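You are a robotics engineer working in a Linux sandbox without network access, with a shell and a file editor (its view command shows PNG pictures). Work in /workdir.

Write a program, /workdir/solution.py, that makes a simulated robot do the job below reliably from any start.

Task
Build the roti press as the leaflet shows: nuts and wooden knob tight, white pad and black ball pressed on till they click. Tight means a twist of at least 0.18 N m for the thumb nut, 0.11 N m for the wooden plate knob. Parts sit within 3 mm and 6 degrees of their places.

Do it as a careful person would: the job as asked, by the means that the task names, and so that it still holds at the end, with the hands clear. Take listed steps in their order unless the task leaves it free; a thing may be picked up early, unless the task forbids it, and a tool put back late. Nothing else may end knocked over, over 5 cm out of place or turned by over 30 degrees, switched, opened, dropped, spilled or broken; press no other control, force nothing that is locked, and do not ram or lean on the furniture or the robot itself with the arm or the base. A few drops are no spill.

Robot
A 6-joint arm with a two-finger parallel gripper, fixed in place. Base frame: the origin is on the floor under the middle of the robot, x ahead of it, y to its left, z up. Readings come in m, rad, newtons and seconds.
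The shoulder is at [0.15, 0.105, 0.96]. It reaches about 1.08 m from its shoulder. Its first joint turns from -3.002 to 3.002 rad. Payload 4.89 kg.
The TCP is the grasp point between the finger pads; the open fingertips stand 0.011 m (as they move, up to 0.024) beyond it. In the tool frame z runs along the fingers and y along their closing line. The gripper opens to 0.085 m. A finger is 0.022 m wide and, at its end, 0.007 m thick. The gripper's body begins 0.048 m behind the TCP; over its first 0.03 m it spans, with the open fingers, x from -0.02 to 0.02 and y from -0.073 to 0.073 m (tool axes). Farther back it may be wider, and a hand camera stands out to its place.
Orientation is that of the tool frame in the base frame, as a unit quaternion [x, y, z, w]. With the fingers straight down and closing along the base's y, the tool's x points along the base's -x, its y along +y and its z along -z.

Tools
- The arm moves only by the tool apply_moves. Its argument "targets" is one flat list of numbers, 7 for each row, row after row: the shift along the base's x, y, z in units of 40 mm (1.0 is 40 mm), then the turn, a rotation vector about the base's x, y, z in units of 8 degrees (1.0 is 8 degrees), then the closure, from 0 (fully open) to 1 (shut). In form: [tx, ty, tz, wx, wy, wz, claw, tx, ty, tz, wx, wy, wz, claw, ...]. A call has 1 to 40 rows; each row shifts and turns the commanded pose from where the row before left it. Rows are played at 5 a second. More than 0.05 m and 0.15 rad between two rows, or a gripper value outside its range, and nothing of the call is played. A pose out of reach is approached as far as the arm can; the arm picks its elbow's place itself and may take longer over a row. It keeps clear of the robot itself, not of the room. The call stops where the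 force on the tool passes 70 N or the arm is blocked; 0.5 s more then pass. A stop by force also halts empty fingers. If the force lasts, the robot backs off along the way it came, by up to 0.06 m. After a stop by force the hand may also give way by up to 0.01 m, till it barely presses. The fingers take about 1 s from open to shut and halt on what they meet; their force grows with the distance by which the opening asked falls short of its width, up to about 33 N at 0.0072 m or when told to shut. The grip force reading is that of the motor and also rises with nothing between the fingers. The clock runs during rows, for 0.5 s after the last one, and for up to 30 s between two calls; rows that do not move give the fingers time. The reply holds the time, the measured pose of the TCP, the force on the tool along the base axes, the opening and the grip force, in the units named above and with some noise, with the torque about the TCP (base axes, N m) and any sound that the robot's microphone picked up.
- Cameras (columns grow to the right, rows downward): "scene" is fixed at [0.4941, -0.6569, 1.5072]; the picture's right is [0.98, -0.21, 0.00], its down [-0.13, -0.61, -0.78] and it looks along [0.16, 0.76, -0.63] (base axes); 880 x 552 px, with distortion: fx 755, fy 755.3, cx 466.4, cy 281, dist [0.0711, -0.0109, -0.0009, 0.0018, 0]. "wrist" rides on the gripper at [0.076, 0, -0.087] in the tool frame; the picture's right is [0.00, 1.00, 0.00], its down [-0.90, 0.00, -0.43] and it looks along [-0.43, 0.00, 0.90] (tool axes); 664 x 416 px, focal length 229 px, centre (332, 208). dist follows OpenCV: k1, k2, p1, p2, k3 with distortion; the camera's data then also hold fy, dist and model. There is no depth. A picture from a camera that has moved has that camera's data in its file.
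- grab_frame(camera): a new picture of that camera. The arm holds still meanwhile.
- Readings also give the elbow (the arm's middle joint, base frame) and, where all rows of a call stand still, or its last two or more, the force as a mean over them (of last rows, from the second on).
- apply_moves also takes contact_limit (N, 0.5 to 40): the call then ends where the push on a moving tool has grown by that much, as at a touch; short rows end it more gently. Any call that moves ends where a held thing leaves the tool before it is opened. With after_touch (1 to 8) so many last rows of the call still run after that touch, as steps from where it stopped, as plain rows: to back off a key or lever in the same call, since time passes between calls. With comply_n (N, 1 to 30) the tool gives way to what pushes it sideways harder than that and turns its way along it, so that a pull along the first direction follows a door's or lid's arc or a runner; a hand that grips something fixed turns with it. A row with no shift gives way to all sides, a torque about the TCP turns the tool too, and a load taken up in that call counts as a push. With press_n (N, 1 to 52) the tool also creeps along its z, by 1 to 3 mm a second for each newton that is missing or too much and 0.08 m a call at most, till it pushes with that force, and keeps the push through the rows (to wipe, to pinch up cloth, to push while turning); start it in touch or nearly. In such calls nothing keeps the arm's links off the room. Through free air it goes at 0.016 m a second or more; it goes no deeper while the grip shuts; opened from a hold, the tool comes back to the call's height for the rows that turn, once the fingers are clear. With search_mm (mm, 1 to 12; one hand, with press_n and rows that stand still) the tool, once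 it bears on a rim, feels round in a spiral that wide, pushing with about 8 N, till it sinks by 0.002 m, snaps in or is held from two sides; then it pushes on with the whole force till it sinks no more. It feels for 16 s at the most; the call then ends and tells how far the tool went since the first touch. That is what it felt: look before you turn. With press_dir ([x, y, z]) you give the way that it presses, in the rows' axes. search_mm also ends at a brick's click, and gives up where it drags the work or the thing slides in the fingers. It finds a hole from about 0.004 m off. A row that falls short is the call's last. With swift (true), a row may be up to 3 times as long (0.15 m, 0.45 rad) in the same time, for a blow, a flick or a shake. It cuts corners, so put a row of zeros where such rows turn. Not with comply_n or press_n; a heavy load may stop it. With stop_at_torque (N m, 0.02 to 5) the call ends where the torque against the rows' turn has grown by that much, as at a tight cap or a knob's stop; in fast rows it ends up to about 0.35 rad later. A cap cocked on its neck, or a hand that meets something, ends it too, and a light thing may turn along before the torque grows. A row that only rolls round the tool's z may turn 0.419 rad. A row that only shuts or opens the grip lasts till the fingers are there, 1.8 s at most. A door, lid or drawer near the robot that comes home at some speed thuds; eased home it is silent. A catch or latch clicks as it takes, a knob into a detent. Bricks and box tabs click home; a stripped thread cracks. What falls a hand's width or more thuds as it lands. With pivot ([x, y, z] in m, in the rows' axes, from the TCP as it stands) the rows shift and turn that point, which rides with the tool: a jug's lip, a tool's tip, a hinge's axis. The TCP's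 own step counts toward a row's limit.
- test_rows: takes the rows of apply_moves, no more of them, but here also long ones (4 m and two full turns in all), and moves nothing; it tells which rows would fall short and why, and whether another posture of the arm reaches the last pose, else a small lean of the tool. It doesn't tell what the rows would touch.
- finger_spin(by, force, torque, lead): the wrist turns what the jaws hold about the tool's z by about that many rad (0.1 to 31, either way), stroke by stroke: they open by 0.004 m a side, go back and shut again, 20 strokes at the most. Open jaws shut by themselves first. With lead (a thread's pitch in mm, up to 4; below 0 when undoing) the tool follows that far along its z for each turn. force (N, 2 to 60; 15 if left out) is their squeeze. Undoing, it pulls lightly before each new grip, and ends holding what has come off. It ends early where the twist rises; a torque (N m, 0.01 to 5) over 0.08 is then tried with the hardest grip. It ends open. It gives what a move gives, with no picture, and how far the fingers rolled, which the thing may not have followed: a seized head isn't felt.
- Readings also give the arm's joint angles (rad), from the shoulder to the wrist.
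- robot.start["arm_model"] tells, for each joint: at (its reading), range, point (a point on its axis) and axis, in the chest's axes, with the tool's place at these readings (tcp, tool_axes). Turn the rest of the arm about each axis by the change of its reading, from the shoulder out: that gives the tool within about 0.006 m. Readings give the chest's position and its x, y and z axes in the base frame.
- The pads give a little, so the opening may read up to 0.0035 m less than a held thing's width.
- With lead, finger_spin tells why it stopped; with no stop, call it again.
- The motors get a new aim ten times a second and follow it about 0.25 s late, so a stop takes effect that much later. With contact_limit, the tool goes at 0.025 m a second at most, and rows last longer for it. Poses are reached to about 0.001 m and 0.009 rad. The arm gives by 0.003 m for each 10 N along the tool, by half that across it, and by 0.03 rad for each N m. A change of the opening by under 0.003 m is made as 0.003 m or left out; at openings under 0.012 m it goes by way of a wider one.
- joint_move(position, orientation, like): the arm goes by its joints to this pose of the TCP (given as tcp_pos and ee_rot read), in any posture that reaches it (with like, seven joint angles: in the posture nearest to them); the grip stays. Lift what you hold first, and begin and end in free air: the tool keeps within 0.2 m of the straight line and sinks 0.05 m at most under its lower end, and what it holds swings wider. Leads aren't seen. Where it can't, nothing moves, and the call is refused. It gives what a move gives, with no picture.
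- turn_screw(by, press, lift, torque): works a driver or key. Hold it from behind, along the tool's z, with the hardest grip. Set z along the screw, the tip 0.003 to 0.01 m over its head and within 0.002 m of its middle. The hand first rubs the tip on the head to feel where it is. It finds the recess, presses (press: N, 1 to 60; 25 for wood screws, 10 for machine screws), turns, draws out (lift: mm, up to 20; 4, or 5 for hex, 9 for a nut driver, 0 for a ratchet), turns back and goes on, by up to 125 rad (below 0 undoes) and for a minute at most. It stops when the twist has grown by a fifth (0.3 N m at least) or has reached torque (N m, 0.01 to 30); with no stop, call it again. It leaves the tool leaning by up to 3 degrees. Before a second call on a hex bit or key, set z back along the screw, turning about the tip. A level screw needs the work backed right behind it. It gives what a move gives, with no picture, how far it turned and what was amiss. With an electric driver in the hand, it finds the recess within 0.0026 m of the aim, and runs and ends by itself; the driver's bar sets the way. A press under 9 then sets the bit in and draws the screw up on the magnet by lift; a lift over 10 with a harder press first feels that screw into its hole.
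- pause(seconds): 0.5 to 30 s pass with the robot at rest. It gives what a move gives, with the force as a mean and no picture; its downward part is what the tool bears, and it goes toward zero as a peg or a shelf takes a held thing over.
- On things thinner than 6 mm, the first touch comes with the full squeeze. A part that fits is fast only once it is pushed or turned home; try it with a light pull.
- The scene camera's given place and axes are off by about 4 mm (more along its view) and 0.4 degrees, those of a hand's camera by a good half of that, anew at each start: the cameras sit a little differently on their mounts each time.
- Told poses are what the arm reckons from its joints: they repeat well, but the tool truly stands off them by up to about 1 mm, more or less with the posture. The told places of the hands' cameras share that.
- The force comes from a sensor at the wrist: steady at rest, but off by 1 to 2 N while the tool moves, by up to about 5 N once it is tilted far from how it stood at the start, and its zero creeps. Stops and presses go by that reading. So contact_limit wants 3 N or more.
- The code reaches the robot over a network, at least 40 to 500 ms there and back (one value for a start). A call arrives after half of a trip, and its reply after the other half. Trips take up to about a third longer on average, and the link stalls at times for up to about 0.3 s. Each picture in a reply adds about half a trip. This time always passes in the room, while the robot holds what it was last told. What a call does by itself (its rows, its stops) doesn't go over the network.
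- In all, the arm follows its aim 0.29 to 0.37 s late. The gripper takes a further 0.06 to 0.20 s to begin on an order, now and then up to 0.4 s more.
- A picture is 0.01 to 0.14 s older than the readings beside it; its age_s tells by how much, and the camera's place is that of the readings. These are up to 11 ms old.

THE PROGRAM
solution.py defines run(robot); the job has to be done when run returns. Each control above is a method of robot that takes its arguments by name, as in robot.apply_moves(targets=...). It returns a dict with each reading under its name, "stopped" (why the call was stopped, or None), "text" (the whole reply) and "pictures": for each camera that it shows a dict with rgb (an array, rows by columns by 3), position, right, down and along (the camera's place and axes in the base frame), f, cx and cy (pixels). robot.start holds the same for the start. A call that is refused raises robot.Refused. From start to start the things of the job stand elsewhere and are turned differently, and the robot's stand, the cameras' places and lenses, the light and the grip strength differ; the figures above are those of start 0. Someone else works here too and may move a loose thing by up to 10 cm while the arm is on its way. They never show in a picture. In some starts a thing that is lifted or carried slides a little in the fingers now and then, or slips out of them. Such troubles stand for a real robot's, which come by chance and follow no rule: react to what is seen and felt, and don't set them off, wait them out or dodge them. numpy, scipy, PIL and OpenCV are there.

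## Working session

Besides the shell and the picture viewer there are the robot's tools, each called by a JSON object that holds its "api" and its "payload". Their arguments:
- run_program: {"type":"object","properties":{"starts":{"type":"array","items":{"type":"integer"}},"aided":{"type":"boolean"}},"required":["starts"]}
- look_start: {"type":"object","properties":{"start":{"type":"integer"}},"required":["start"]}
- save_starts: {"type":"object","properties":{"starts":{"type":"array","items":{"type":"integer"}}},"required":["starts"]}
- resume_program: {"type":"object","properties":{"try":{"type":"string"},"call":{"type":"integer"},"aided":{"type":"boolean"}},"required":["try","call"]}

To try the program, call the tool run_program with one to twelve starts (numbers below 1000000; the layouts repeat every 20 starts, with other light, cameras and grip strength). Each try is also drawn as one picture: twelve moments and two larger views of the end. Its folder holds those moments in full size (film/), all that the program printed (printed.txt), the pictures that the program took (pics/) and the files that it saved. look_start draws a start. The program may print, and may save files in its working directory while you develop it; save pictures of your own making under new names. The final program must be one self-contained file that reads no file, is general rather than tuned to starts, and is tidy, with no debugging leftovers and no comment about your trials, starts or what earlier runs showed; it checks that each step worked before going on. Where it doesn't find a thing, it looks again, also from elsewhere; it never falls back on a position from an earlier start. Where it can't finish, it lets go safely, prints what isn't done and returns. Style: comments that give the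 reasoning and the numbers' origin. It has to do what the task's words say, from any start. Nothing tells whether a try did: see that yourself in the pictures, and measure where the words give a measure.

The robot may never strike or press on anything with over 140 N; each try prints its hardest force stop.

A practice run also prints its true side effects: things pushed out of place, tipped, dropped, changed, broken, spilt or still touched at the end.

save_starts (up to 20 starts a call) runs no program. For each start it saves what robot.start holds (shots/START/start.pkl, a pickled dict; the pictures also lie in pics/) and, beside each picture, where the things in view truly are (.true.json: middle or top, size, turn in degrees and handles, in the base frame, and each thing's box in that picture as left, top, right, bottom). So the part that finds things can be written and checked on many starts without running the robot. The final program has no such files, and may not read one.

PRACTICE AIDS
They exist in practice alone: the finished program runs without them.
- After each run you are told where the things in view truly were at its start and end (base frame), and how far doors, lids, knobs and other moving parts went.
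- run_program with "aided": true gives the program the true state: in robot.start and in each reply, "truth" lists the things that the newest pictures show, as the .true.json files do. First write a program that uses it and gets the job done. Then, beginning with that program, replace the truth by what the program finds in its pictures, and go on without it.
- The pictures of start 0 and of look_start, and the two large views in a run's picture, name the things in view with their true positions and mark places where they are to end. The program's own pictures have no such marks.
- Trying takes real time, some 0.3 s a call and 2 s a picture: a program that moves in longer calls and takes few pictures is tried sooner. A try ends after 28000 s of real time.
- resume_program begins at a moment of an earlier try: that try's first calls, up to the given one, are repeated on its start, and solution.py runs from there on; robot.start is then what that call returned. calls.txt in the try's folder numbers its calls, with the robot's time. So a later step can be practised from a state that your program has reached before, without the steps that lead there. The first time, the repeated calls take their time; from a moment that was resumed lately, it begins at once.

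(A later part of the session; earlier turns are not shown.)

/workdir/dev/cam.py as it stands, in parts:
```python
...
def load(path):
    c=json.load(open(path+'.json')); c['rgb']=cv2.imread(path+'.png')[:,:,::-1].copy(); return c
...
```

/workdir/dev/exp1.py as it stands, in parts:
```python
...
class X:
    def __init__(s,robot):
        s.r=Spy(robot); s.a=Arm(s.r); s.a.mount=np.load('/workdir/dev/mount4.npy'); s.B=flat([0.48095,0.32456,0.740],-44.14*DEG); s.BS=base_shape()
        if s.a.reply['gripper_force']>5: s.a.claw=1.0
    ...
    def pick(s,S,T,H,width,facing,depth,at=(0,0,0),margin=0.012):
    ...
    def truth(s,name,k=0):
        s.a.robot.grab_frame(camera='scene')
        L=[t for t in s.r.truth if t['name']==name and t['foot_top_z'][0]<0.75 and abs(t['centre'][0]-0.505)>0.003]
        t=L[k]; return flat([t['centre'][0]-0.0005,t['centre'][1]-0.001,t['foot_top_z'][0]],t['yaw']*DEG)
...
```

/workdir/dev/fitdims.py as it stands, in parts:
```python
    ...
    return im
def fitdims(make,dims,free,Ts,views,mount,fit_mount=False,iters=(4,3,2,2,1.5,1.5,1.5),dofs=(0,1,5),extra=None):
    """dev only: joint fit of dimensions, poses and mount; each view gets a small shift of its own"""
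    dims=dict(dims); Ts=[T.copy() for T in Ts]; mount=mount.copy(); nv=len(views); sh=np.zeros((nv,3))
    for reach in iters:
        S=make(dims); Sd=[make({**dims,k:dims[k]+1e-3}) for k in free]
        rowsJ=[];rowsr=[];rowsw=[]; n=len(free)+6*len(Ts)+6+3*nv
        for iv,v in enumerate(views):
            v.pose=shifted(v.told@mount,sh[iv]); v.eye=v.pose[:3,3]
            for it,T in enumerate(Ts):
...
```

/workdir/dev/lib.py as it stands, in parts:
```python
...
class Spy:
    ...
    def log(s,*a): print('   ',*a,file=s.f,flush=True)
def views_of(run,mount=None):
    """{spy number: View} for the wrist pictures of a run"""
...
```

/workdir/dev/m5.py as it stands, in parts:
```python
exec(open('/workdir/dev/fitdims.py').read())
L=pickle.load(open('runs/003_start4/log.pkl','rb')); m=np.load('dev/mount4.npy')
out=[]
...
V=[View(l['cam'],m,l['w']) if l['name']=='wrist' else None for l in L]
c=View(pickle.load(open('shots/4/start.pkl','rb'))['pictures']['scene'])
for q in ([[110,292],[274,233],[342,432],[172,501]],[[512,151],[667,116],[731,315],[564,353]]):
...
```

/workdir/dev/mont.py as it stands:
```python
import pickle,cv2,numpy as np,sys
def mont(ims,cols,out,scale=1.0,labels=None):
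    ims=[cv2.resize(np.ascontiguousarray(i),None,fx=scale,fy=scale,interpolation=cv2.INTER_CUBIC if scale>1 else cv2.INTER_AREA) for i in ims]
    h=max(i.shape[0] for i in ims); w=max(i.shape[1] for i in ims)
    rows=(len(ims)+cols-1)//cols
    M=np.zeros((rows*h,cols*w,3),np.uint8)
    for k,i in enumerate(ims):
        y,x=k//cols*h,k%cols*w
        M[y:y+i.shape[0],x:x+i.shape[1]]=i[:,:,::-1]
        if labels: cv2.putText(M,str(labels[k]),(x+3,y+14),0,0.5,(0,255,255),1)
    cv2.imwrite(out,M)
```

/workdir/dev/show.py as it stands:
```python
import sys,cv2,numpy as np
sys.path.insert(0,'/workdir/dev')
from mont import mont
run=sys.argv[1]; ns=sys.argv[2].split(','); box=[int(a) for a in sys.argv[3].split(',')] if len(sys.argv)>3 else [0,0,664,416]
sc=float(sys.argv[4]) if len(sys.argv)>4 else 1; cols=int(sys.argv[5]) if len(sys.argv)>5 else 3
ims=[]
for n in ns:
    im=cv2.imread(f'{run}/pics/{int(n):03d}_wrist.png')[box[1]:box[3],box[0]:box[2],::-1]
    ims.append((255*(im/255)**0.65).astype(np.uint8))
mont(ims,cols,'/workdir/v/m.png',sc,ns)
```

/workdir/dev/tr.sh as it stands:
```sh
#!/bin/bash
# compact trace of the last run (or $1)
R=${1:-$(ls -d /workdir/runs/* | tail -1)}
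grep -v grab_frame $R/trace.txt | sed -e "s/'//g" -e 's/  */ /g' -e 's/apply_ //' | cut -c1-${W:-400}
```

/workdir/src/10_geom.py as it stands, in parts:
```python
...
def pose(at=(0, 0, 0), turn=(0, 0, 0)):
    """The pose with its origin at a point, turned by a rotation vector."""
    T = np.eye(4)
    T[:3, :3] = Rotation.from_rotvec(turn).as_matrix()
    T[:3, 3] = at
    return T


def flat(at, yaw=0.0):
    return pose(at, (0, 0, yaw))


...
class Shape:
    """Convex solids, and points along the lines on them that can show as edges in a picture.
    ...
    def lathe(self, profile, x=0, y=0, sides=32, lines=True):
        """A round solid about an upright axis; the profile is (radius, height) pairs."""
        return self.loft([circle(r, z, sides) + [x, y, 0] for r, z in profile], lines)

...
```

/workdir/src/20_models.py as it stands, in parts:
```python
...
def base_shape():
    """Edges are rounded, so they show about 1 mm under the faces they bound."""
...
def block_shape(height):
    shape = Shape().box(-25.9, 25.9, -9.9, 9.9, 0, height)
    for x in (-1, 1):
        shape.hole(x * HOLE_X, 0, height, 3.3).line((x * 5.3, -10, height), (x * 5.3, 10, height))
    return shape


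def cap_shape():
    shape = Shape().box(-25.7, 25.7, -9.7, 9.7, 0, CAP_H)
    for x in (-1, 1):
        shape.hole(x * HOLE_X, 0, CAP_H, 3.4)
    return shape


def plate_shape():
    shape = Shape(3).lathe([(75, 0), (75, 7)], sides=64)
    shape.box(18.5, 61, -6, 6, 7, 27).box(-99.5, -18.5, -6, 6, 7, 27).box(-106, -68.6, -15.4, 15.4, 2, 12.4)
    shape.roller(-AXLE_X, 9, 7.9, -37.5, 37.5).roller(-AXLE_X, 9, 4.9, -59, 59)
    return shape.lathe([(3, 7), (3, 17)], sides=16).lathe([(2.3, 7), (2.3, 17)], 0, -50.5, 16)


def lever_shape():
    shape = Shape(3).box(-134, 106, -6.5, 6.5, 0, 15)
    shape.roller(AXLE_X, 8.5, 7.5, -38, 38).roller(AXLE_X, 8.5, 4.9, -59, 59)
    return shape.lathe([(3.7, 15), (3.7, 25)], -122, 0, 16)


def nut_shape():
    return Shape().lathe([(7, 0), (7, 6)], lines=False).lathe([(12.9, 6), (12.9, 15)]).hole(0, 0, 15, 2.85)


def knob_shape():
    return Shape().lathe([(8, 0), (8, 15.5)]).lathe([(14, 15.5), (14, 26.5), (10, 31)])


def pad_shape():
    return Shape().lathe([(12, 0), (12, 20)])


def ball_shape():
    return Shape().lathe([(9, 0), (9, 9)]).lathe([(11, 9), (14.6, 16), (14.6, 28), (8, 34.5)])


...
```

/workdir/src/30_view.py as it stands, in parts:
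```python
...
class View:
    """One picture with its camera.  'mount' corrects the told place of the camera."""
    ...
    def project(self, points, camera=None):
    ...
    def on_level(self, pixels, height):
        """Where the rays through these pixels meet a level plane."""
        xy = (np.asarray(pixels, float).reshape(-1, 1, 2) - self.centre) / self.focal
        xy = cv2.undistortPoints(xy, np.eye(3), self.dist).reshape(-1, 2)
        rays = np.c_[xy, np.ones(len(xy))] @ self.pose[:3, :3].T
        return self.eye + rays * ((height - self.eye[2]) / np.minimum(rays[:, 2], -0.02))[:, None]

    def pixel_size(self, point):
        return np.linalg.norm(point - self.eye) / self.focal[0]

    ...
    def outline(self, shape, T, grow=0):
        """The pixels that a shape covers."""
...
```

View /workdir/v/m.png

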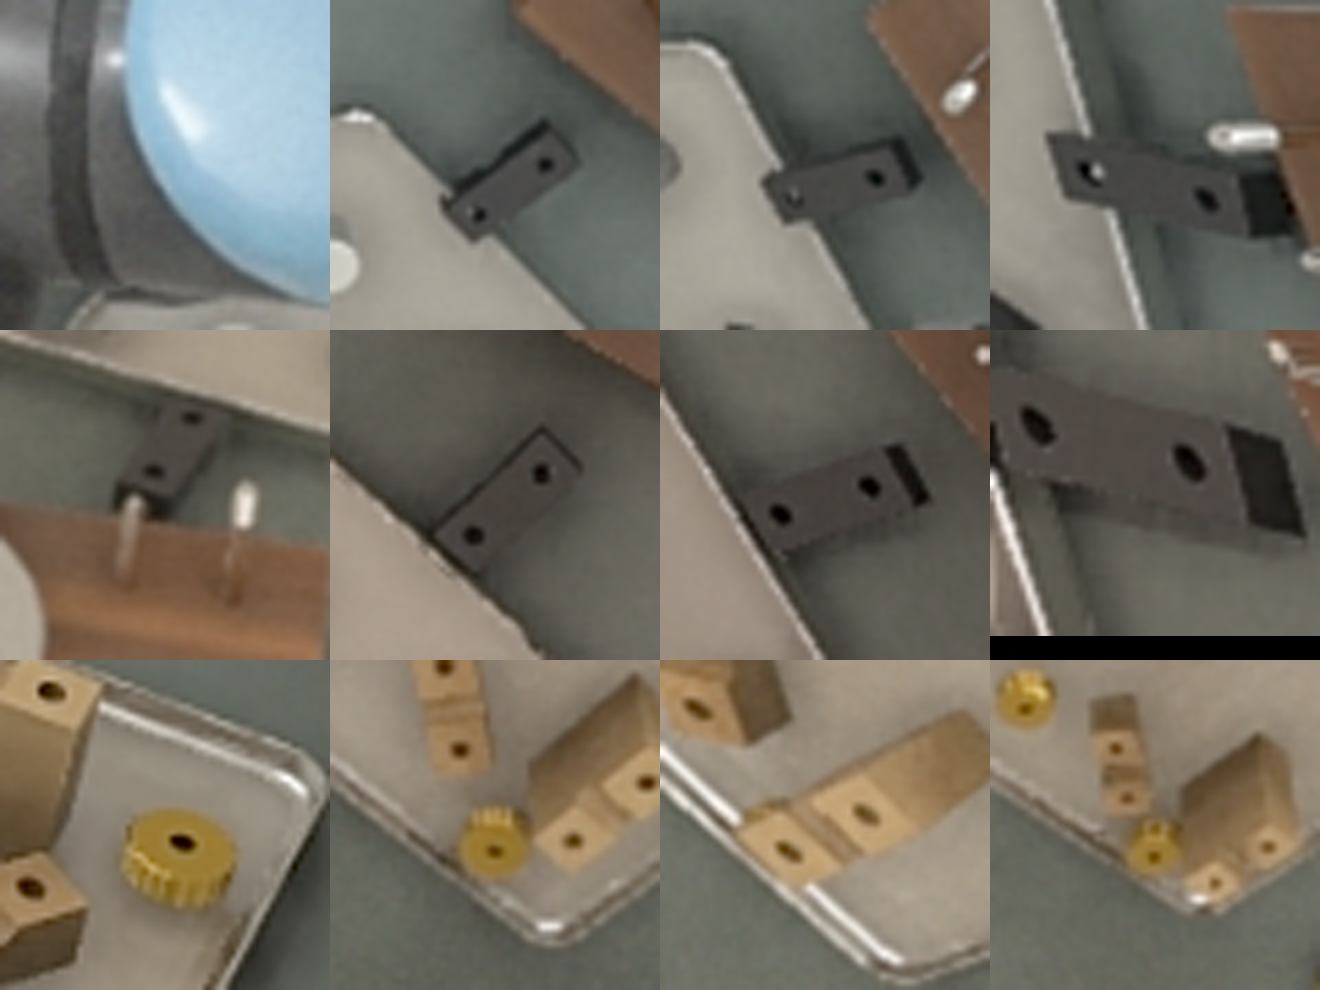

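```bash
cd /workdir; W=250 bash dev/tr.sh runs/006_start4 | grep -A1 -E "finger|stop_at" | grep -v '^--' | cut -c1-230
cat > /tmp/a.py <<'E'
exec(open('/workdir/dev/exp1.py').read())
st=pickle.load(open('shots/4/start.pkl','rb'))
print([np.degrees(j['range']).round(1) for j in st['arm_model']['joints']] if 'joints' in st['arm_model'] else st['arm_model'])
SH={'roti press base':(base_shape(),0),'upper press plate':(plate_shape(),21.5),'press lever':(lever_shape(),8.5),'low bearing block':(block_shape(21),0),'tall bearing block':(block_shape(49),0),'bearing cap':(cap_shape(),0),'thumb nut':(nut_shape(),0),'pressure pad':(pad_shape(),0)}
def feat(c): c=np.log(c+8.); return np.stack([c.mean(-1),c[...,0]-c[...,1],c[...,2]-c[...,1]],-1)
for s in (0,1,2,3,5,6):
    V=views_of(f'runs/008_start{s}'); vs=[V[k] for k in V]; vs=[v for v in vs if v.opening]
    tr=json.load(open(f'shots/{s}/pics/000_scene.true.json'))['things']; out={}
    for t in tr:
        S,o=SH[t['name']]; T=flat([*t['centre'][:2],t['foot_top_z'][0]],t['yaw']*DEG)@pose((o*MM,0,0))
        if 'base' in t['name']: B=T; S=Shape().lathe([(65,44),(65,45)])
        if 'pad' in t['name']: P=T
        out.setdefault(t['name'],[]).append((S,T))
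    out['board']=[(Shape().box(-150,-135,-70,70,30,31),B)]
    out['knob']=[(knob_shape(),P@pose((-0.0778,0,0)))]; out['ball']=[(ball_shape(),P@pose((-0.156,0,0)))]
    out['table']=[(Shape().box(-20,20,-20,20,0,1),flat((0.4,0.8,0.74)))]
    out['tray']=[(Shape().box(-5,5,-5,5,0,1),P@pose((-0.039,0,0)))]
    line=[]
    for n,L in out.items():
        F=[]
        for S,T in L:
            for v in sorted([v for v in vs if v.pick(v.clear,v.project(T[:3,3]))],key=lambda v:v.pixel_size(T[:3,3]))[:3]:
                m=cv2.erode((v.outline(S,T)&v.clear).astype(np.uint8),np.ones((3,3)))>0
                if m.sum()>5: F.append(np.median(feat(v.rgb[m]),0))
        F=np.array(F)
        if not line: ref=np.median(F,0); line.append('ref %s'%ref)
        line.append('%s %s~%.2f'%(n.split()[-1] if 'block' not in n else n[:4],np.median(F,0)-ref,F[:,0].std()))
    print(s,' '.join(line).replace('  ',' '))
E
python /tmp/a.py
```

```text
#111 finger {by: 25.0, torque: 0.25, lead: 1.0} t273 [426.1 448.9 836.8] F [ 0.21 -0.29 -0.1 ] M [ 0. -0.01 0. ] w38.4/0 fingers rolled: 18.151 strokes: 7
 off seat [-0.02 0.18 1.61] [ -0.21 1.2 -139.45]
#112 finger {by: 25.0, torque: 0.25, lead: 1.0} t338 [425.7 449. 835.7] F [ 0.1 -0.38 -0.08] M [ 0.05 -0.02 0.01] w38.4/0 fingers rolled: 15.708 strokes: 6
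 off seat [-0.42 0.28 0.51] [ 0.48 0.31 -139.39]
#113 finger {by: 25.0, torque: 0.25, lead: 1.0} t375 [425.6 448.6 835.2] F [-0.01 -0.31 0.13] M [ 0.03 -0.02 0.01] w38.4/0 fingers rolled: 3.91 strokes: 4 stopped: the twist at the wrist rose to the torque asked for
 off seat [-0.52 -0.12 0.01] [ 0.25 -1.28 28.61]
#135 finger {by: 25.0, torque: 0.25, lead: 1.0} t479 [355.8 376.4 838. ] F [ 0.28 0.34 -0.09] M [-0.03 0.07 0.01] w38.4/0 fingers rolled: 18.151 strokes: 7
 off seat [-1.28 -1.03 3.3 ] [ 0.18 -0.1 -140.34]
#136 finger {by: 25.0, torque: 0.25, lead: 1.0} t544 [356.3 376.9 836.1] F [0.15 0.27 0.13] M [-0.07 0.02 0.02] w38.4/0 fingers rolled: 15.708 strokes: 6
 off seat [-0.78 -0.53 1.4 ] [ -0.36 0.23 -140.24]
#137 finger {by: 25.0, torque: 0.25, lead: 1.0} t582 [356.3 377.1 835.8] F [ 0. -0.06 0.11] M [ 0.04 -0.01 0.01] w38.4/0 fingers rolled: 3.91 strokes: 4 stopped: the twist at the wrist rose to the torque asked for
 off seat [-0.78 -0.33 1.1 ] [-0.1 0.34 30.76]
{'at': [-0.64507, 0.0843, 0.0, 1.71287, 1.79786, 1.56975, -0.64472], 'range': [[-2.96706, 2.96706], [-1.65806, 1.95477], [0.0, 0.0], [0.03491, 2.86234], [-1.15192, 4.76475], [-2.96706, 2.96706], [-3.05433, 3.05433]], 'point': [[0.06, 0.0, 0.0], [0.143, 0.1103, 0.0], [0.143, 0.1103, 0.0], [0.0928, -0.0159, 0.4235], [0.398, -0.2456, 0.3356], [0.4744, -0.1441, 0.3356], [0.5544, -0.2042, 0.2356]], 'axis': [[0.0, 0.0, 1.0], [0.6013, 0.799, 0.0], [0.0, 0.0, 0.0], [0.6013, 0.799, 0.0], [-0.6013, -0.799, 0.0], [-0.799, 0.6013, -0.0008], [0.0012, 0.0004, -1.0]], 'slides': [False, False, False, False, False, False, False], 'tcp': [0.5546, -0.2042, 0.0936], 'tool_axes': [[-1.0, 0.0004, -0.0012], [0.0004, 1.0, 0.0004], [0.0012, 0.0004, -1.0]]}
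0 ref [ 5.09 0.06 -0.09] base [0. 0. 0.]~0.04 plate [ 0.17 -0.02 0.03]~0.11 lever [-0.64 0.79 -0.06]~0.08 low [-0.56 0.21 -0.35]~0.13 cap [-1.2  0.02 -0.01]~0.06 tall [-0.66 0.21 -0.36]~0.11 nut [-0.69 0.24 -0.85]~0.11 pad [-0.03 -0.  -0.02]~0.19 board [-0.73 0.31 -0.27]~0.07 knob [-0.44 0.21 -0.36]~0.04 ball [-1.29 0.01 -0.01]~0.06 table [-0.46 -0.09 -0.01]~0.06 tray [-0.16 0.04 -0.07]~0.01
1 ref [ 5.11 0.05 -0.04] base [0. 0. 0.]~0.08 plate [ 0.19 -0.02 0.03]~0.10 lever [-0.73 0.84 -0.05]~0.07 low [-0.65 0.22 -0.35]~0.27 cap [-1.28 0.02 -0. ]~0.12 tall [-0.73 0.22 -0.36]~0.11 nut [-0.74 0.26 -0.92]~0.04 pad [ 0.1  0.01 -0.03]~0.08 board [-0.75 0.28 -0.2 ]~0.04 knob [-0.44 0.23 -0.39]~0.05 ball [-1.42 0.02 -0.01]~0.06 table [-0.6 -0.09 -0.03]~0.06 tray [-0.22 0.05 -0.07]~0.03
2 ref [ 4.96 0.09 -0.08] base [0. 0. 0.]~0.07 plate [ 0.11 -0.02 0.03]~0.09 lever [-0.7  0.79 -0.06]~0.05 low [-0.46 0.21 -0.34]~0.13 cap [-1.23 0.02 -0.02]~0.07 tall [-0.68 0.22 -0.37]~0.09 nut [-0.66 0.24 -0.8 ]~0.07 pad [ 0.16 0.  -0.03]~0.02 board [-0.77 0.29 -0.22]~0.02 knob [-0.32 0.21 -0.37]~0.04 ball [-1.15 0.02 -0. ]~0.04 table [-0.62 -0.09 -0.03]~0.05 tray [-0.15 0.04 -0.06]~0.09
3 ref [ 5.27 0.04 -0.04] base [0. 0. 0.]~0.05 plate [-0.02 -0.01 0.02]~0.09 lever [-0.64 0.8 -0.05]~0.13 low [-0.56 0.21 -0.34]~0.10 cap [-1.19 0.01 0.01]~0.09 tall [-0.7  0.21 -0.34]~0.04 nut [-0.66 0.24 -0.85]~0.07 pad [-0.02 0.  -0.02]~0.12 board [-0.67 0.31 -0.25]~0.06 knob [-0.47 0.21 -0.37]~0.10 ball [-1.25 0.01 0.01]~0.08 table [-0.41 -0.09 -0.01]~0.11 tray [-0.15 0.03 -0.04]~0.08
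5 ref [ 5.06 0.  -0.04] base [0. 0. 0.]~0.05 plate [ 0.06 -0.01 0.02]~0.10 lever [-0.69 0.83 -0.05]~0.05 low [-0.58 0.22 -0.35]~0.23 cap [-1.15 0.01 -0. ]~0.05 tall [-0.72 0.21 -0.35]~0.13 nut [-0.6  0.24 -0.76]~0.03 pad [ 0.12 0.01 -0.02]~0.09 board [-0.67 0.32 -0.26]~0.01 knob [-0.3  0.22 -0.36]~0.05 ball [-1.15 0.  -0. ]~0.03 table [-0.47 -0.1 -0.01]~0.04 tray [-0.14 0.03 -0.05]~0.02
6 ref [ 5.16 0.  -0.04] base [0. 0. 0.]~0.07 plate [ 0.15 -0.01 0.03]~0.09 lever [-0.71 0.85 -0.06]~0.06 low [-0.52 0.22 -0.35]~0.09 cap [-1.21 0.02 -0. ]~0.04 tall [-0.65 0.21 -0.34]~0.11 nut [-0.67 0.24 -0.82]~0.09 pad [ 0.15 0.01 -0.03]~0.01 board [-0.77 0.3 -0.23]~0.03 knob [-0.39 0.22 -0.37]~0.03 ball [-1.25 0.  -0. ]~0.00 table [-0.59 -0.09 -0.03]~0.08 tray [-0.18 0.04 -0.07]~0.05
```

```bash
cd /workdir; cat > /tmp/a.py <<'E'
exec(open('/workdir/dev/lib.py').read())
for s in range(20):
    st=pickle.load(open(f'shots/{s}/start.pkl','rb')); v=View(st['pictures']['scene'])
    p=v.on_level([v.centre],0.74)[0]; b=[t for t in json.load(open(f'shots/{s}/pics/000_scene.true.json'))['things'] if 'base' in t['name']][0]
    print(s,p[:2],'az %.0f'%np.degrees(np.arctan2(p[1],p[0]-0.06)),'base az %.0f r %.2f'%(np.degrees(np.arctan2(b['centre'][1],b['centre'][0]-0.06)),np.hypot(b['centre'][1],b['centre'][0]-0.06)),np.array(st['tcp_pos']),st['arm_model']['point'][0],st['chest position'])
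E
python /tmp/a.py; python dev/show.py runs/007_start4 441 0,0,664,416 1 1; cp runs/007_start4/film/11_1354s.png v/f.png; python - <<'E'
import cv2,glob
from PIL import Image
fs=['/workdir/shots/%d/pics/000_scene.png'%s for s in (0,1,2,3,5,6,7,8,9,10,11,12)]
import sys; sys.path.insert(0,'/workdir/dev')
from mont import mont
mont([cv2.imread(f)[:,:,::-1] for f in fs],4,'/workdir/v/m.png',0.43,[f.split('/')[3] for f in fs])
E
```

```text
0 [0.69 0.28] az 23 base az 22 r 0.58 [ 0.44 -0.15  1.08] [0.06, 0.0, 0.0] [-0.0002, 0.0, 0.96]
1 [0.55 0.14] az 16 base az 27 r 0.49 [0.49 0.33 1.  ] [0.06, 0.0, 0.0] [-0.0001, -0.0001, 0.9598]
2 [0.51 0.19] az 23 base az 18 r 0.47 [ 0.58 -0.03  1.05] [0.06, 0.0, 0.0] [-0.0001, -0.0001, 0.9599]
3 [0.59 0.27] az 26 base az 30 r 0.67 [0.53 0.19 1.02] [0.06, 0.0, 0.0] [-0.0, 0.0002, 0.9601]
4 [0.51 0.25] az 29 base az 38 r 0.53 [ 0.55 -0.2   1.05] [0.06, 0.0, 0.0] [0.0002, -0.0, 0.96]
5 [0.7  0.19] az 16 base az 23 r 0.64 [0.33 0.37 1.1 ] [0.06, 0.0, 0.0] [-0.0001, -0.0, 0.96]
6 [0.68 0.16] az 15 base az 24 r 0.51 [0.56 0.05 1.02] [0.06, 0.0, 0.0] [-0.0001, -0.0001, 0.9599]
7 [0.55 0.05] az 5 base az 16 r 0.48 [ 0.62 -0.06  1.06] [0.06, 0.0, 0.0] [0.0, 0.0001, 0.9601]
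8 [0.59 0.09] az 10 base az 18 r 0.61 [0.52 0.07 1.08] [0.06, 0.0, 0.0] [0.0001, -0.0001, 0.96]
9 [0.76 0.27] az 21 base az 35 r 0.43 [0.56 0.07 1.01] [0.06, 0.0, 0.0] [0.0002, -0.0001, 0.9601]
10 [0.43 0.08] az 13 base az 31 r 0.40 [ 0.42 -0.11  1.1 ] [0.06, 0.0, 0.0] [0.0, -0.0001, 0.9601]
11 [0.6  0.26] az 26 base az 21 r 0.57 [0.58 0.06 1.03] [0.06, 0.0, 0.0] [0.0001, -0.0001, 0.9601]
12 [0.56 0.07] az 8 base az 23 r 0.49 [ 0.6 -0.   1.1] [0.06, 0.0, 0.0] [0.0, 0.0001, 0.9601]
13 [0.6  0.17] az 18 base az 32 r 0.53 [0.37 0.32 1.1 ] [0.06, 0.0, 0.0] [-0.0001, 0.0001, 0.9599]
14 [0.5  0.24] az 29 base az 33 r 0.57 [0.48 0.25 1.  ] [0.06, 0.0, 0.0] [-0.0001, 0.0, 0.96]
15 [0.66 0.09] az 8 base az 10 r 0.55 [0.51 0.39 1.07] [0.06, 0.0, 0.0] [-0.0001, 0.0, 0.96]
16 [0.5  0.27] az 32 base az 31 r 0.57 [0.46 0.19 1.06] [0.06, 0.0, 0.0] [-0.0001, 0.0001, 0.96]
17 [0.56 0.24] az 25 base az 34 r 0.62 [0.38 0.37 1.02] [0.06, 0.0, 0.0] [-0.0002, -0.0, 0.9601]
18 [0.59 0.13] az 14 base az 18 r 0.59 [ 0.49 -0.21  1.07] [0.06, 0.0, 0.0] [0.0001, 0.0001, 0.9601]
19 [0.57 0.18] az 19 base az 29 r 0.48 [ 0.46 -0.3   1.1 ] [0.06, 0.0, 0.0] [-0.0, 0.0001, 0.96]
```

View /workdir/v/m.png

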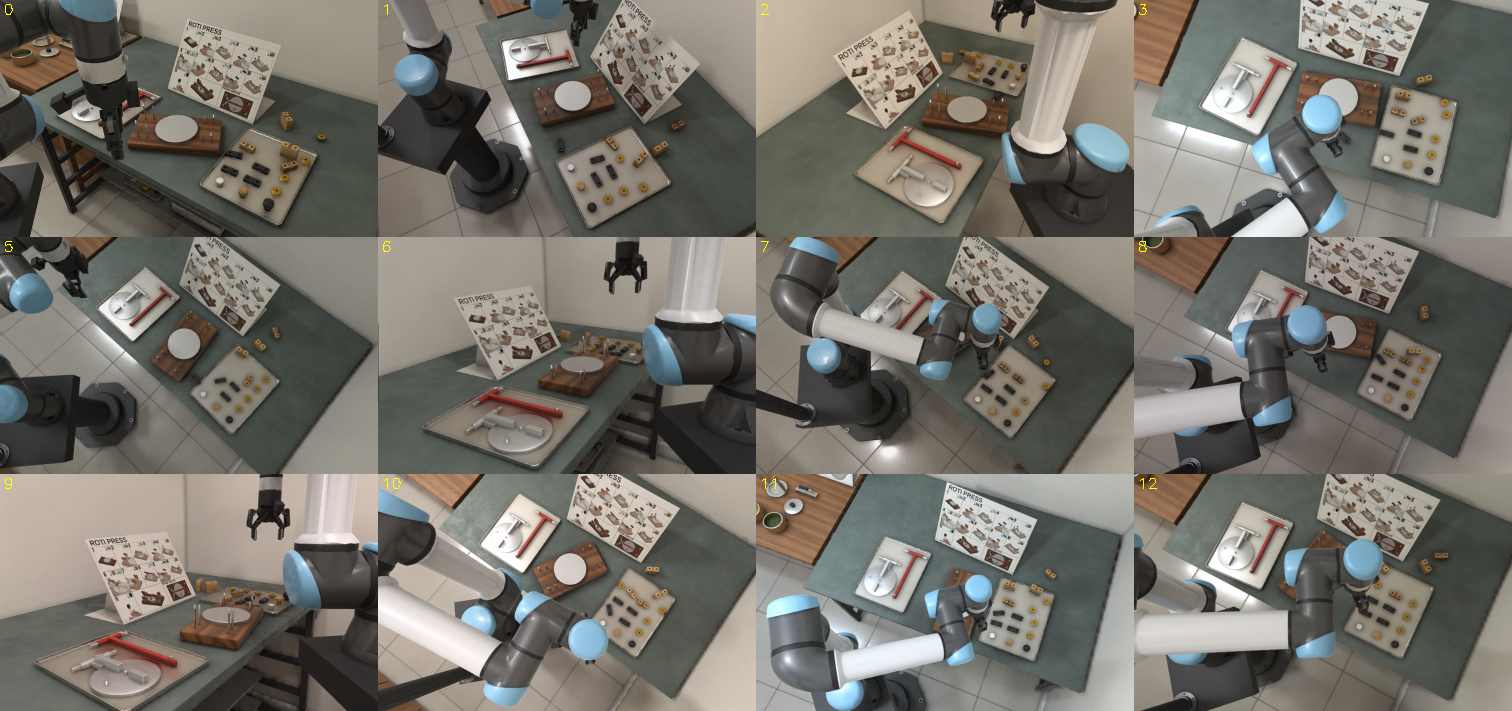

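```bash
cd /workdir; cat > /tmp/a.py <<'E'
exec(open('/workdir/dev/exp1.py').read())
src=open('dev/fitdims.py').read(); exec(src[src.index('def fitdims'):])
M=np.load('dev/mount4.npy')
L=pickle.load(open('runs/003_start4/log.pkl','rb')); print(type(L),len(L), L[0].keys() if isinstance(L[0],dict) else [type(a) for a in L[0]])
E
python /tmp/a.py; sed -n 1,12p dev/m4.py | cut -c1-220; python - <<'E'
import cv2,sys
sys.path.insert(0,'/workdir/dev')
from mont import mont
a=cv2.imread('/workdir/shots/0/pics/000_scene.png')[:,:,::-1][0:390,60:400]; b=cv2.imread('/workdir/shots/9/pics/000_scene.png')[:,:,::-1][0:260,500:800]; c=cv2.imread('/workdir/shots/2/pics/000_scene.png')[:,:,::-1][0:260,300:640]
mont([(255*(i/255)**0.55).astype('uint8') for i in (a,b)],2,'/workdir/v/m.png',2)
E
```

```text
<class 'list'> 55 dict_keys(['tag', 'cam', 'name', 'tcp', 'q', 'w', 'truth'])
src=open('/workdir/dev/m3.py').read().split("go(block,dict(a=26,b=10,h=21")[0]; exec(src)
def block(d):
    S=Shape(2); a,b,h,g=d['a'],d['b'],d['h'],d['g']
    S.box(-a,a,-b,b,0,h).line((g,-b,h),(g,b,h)).line((-g,-b,h),(-g,b,h))
    S.hole(d['hx'],0,h,d['hr']).hole(-d['hx'],0,h,d['hr']); return S
go(block,dict(a=26,b=10,h=21.1,g=5,hx=16,hr=3.3),[(.675,.18,-52),(.726,.121,-50)],V[34:38]+V[11:16],(36,))
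go(block,dict(a=26,b=10,h=49.1,g=5,hx=16,hr=3.3),[(.743,.177,-81)],V[34:38]+V[11:16],(36,))
go(cap,dict(a=26,b=10,h=13.1,hx=16,hr=3.3),[(.633,.039,-48),(.679,.08,-52),(.615,.145,-60)],V[34:47],(46,))
go(lambda d:Shape(2).lathe([(d['r'],d['h0']),(d['r'],d['h'])]).hole(0,0,d['h'],d['hr']),dict(r=13,h0=4.2,h=15.4,hr=3),[(.684,-.019,0),(.731,.021,0),(.777,.062,0)],V[34:47],(43,46),(0,1))
go(lambda d:Shape(2).lathe([(d['r'],0),(d['r'],d['h'])]),dict(r=12,h=21.2),[(.535,.057,0)],V[38:44],(43,),(0,1))
go(lambda d:Shape(2).lathe([(d['rs'],0),(d['rs'],d['h0'])]).lathe([(d['r'],d['h0']),(d['r'],d['h1']),(d['r1'],d['h'])]),dict(rs=8.5,h0=14.1,r=14,h1=26.2,r1=9.9,h=30.5),[(.5867,-.0009,0)],V[38:44],(39,42,43),(0,1))
def ball(d):
```

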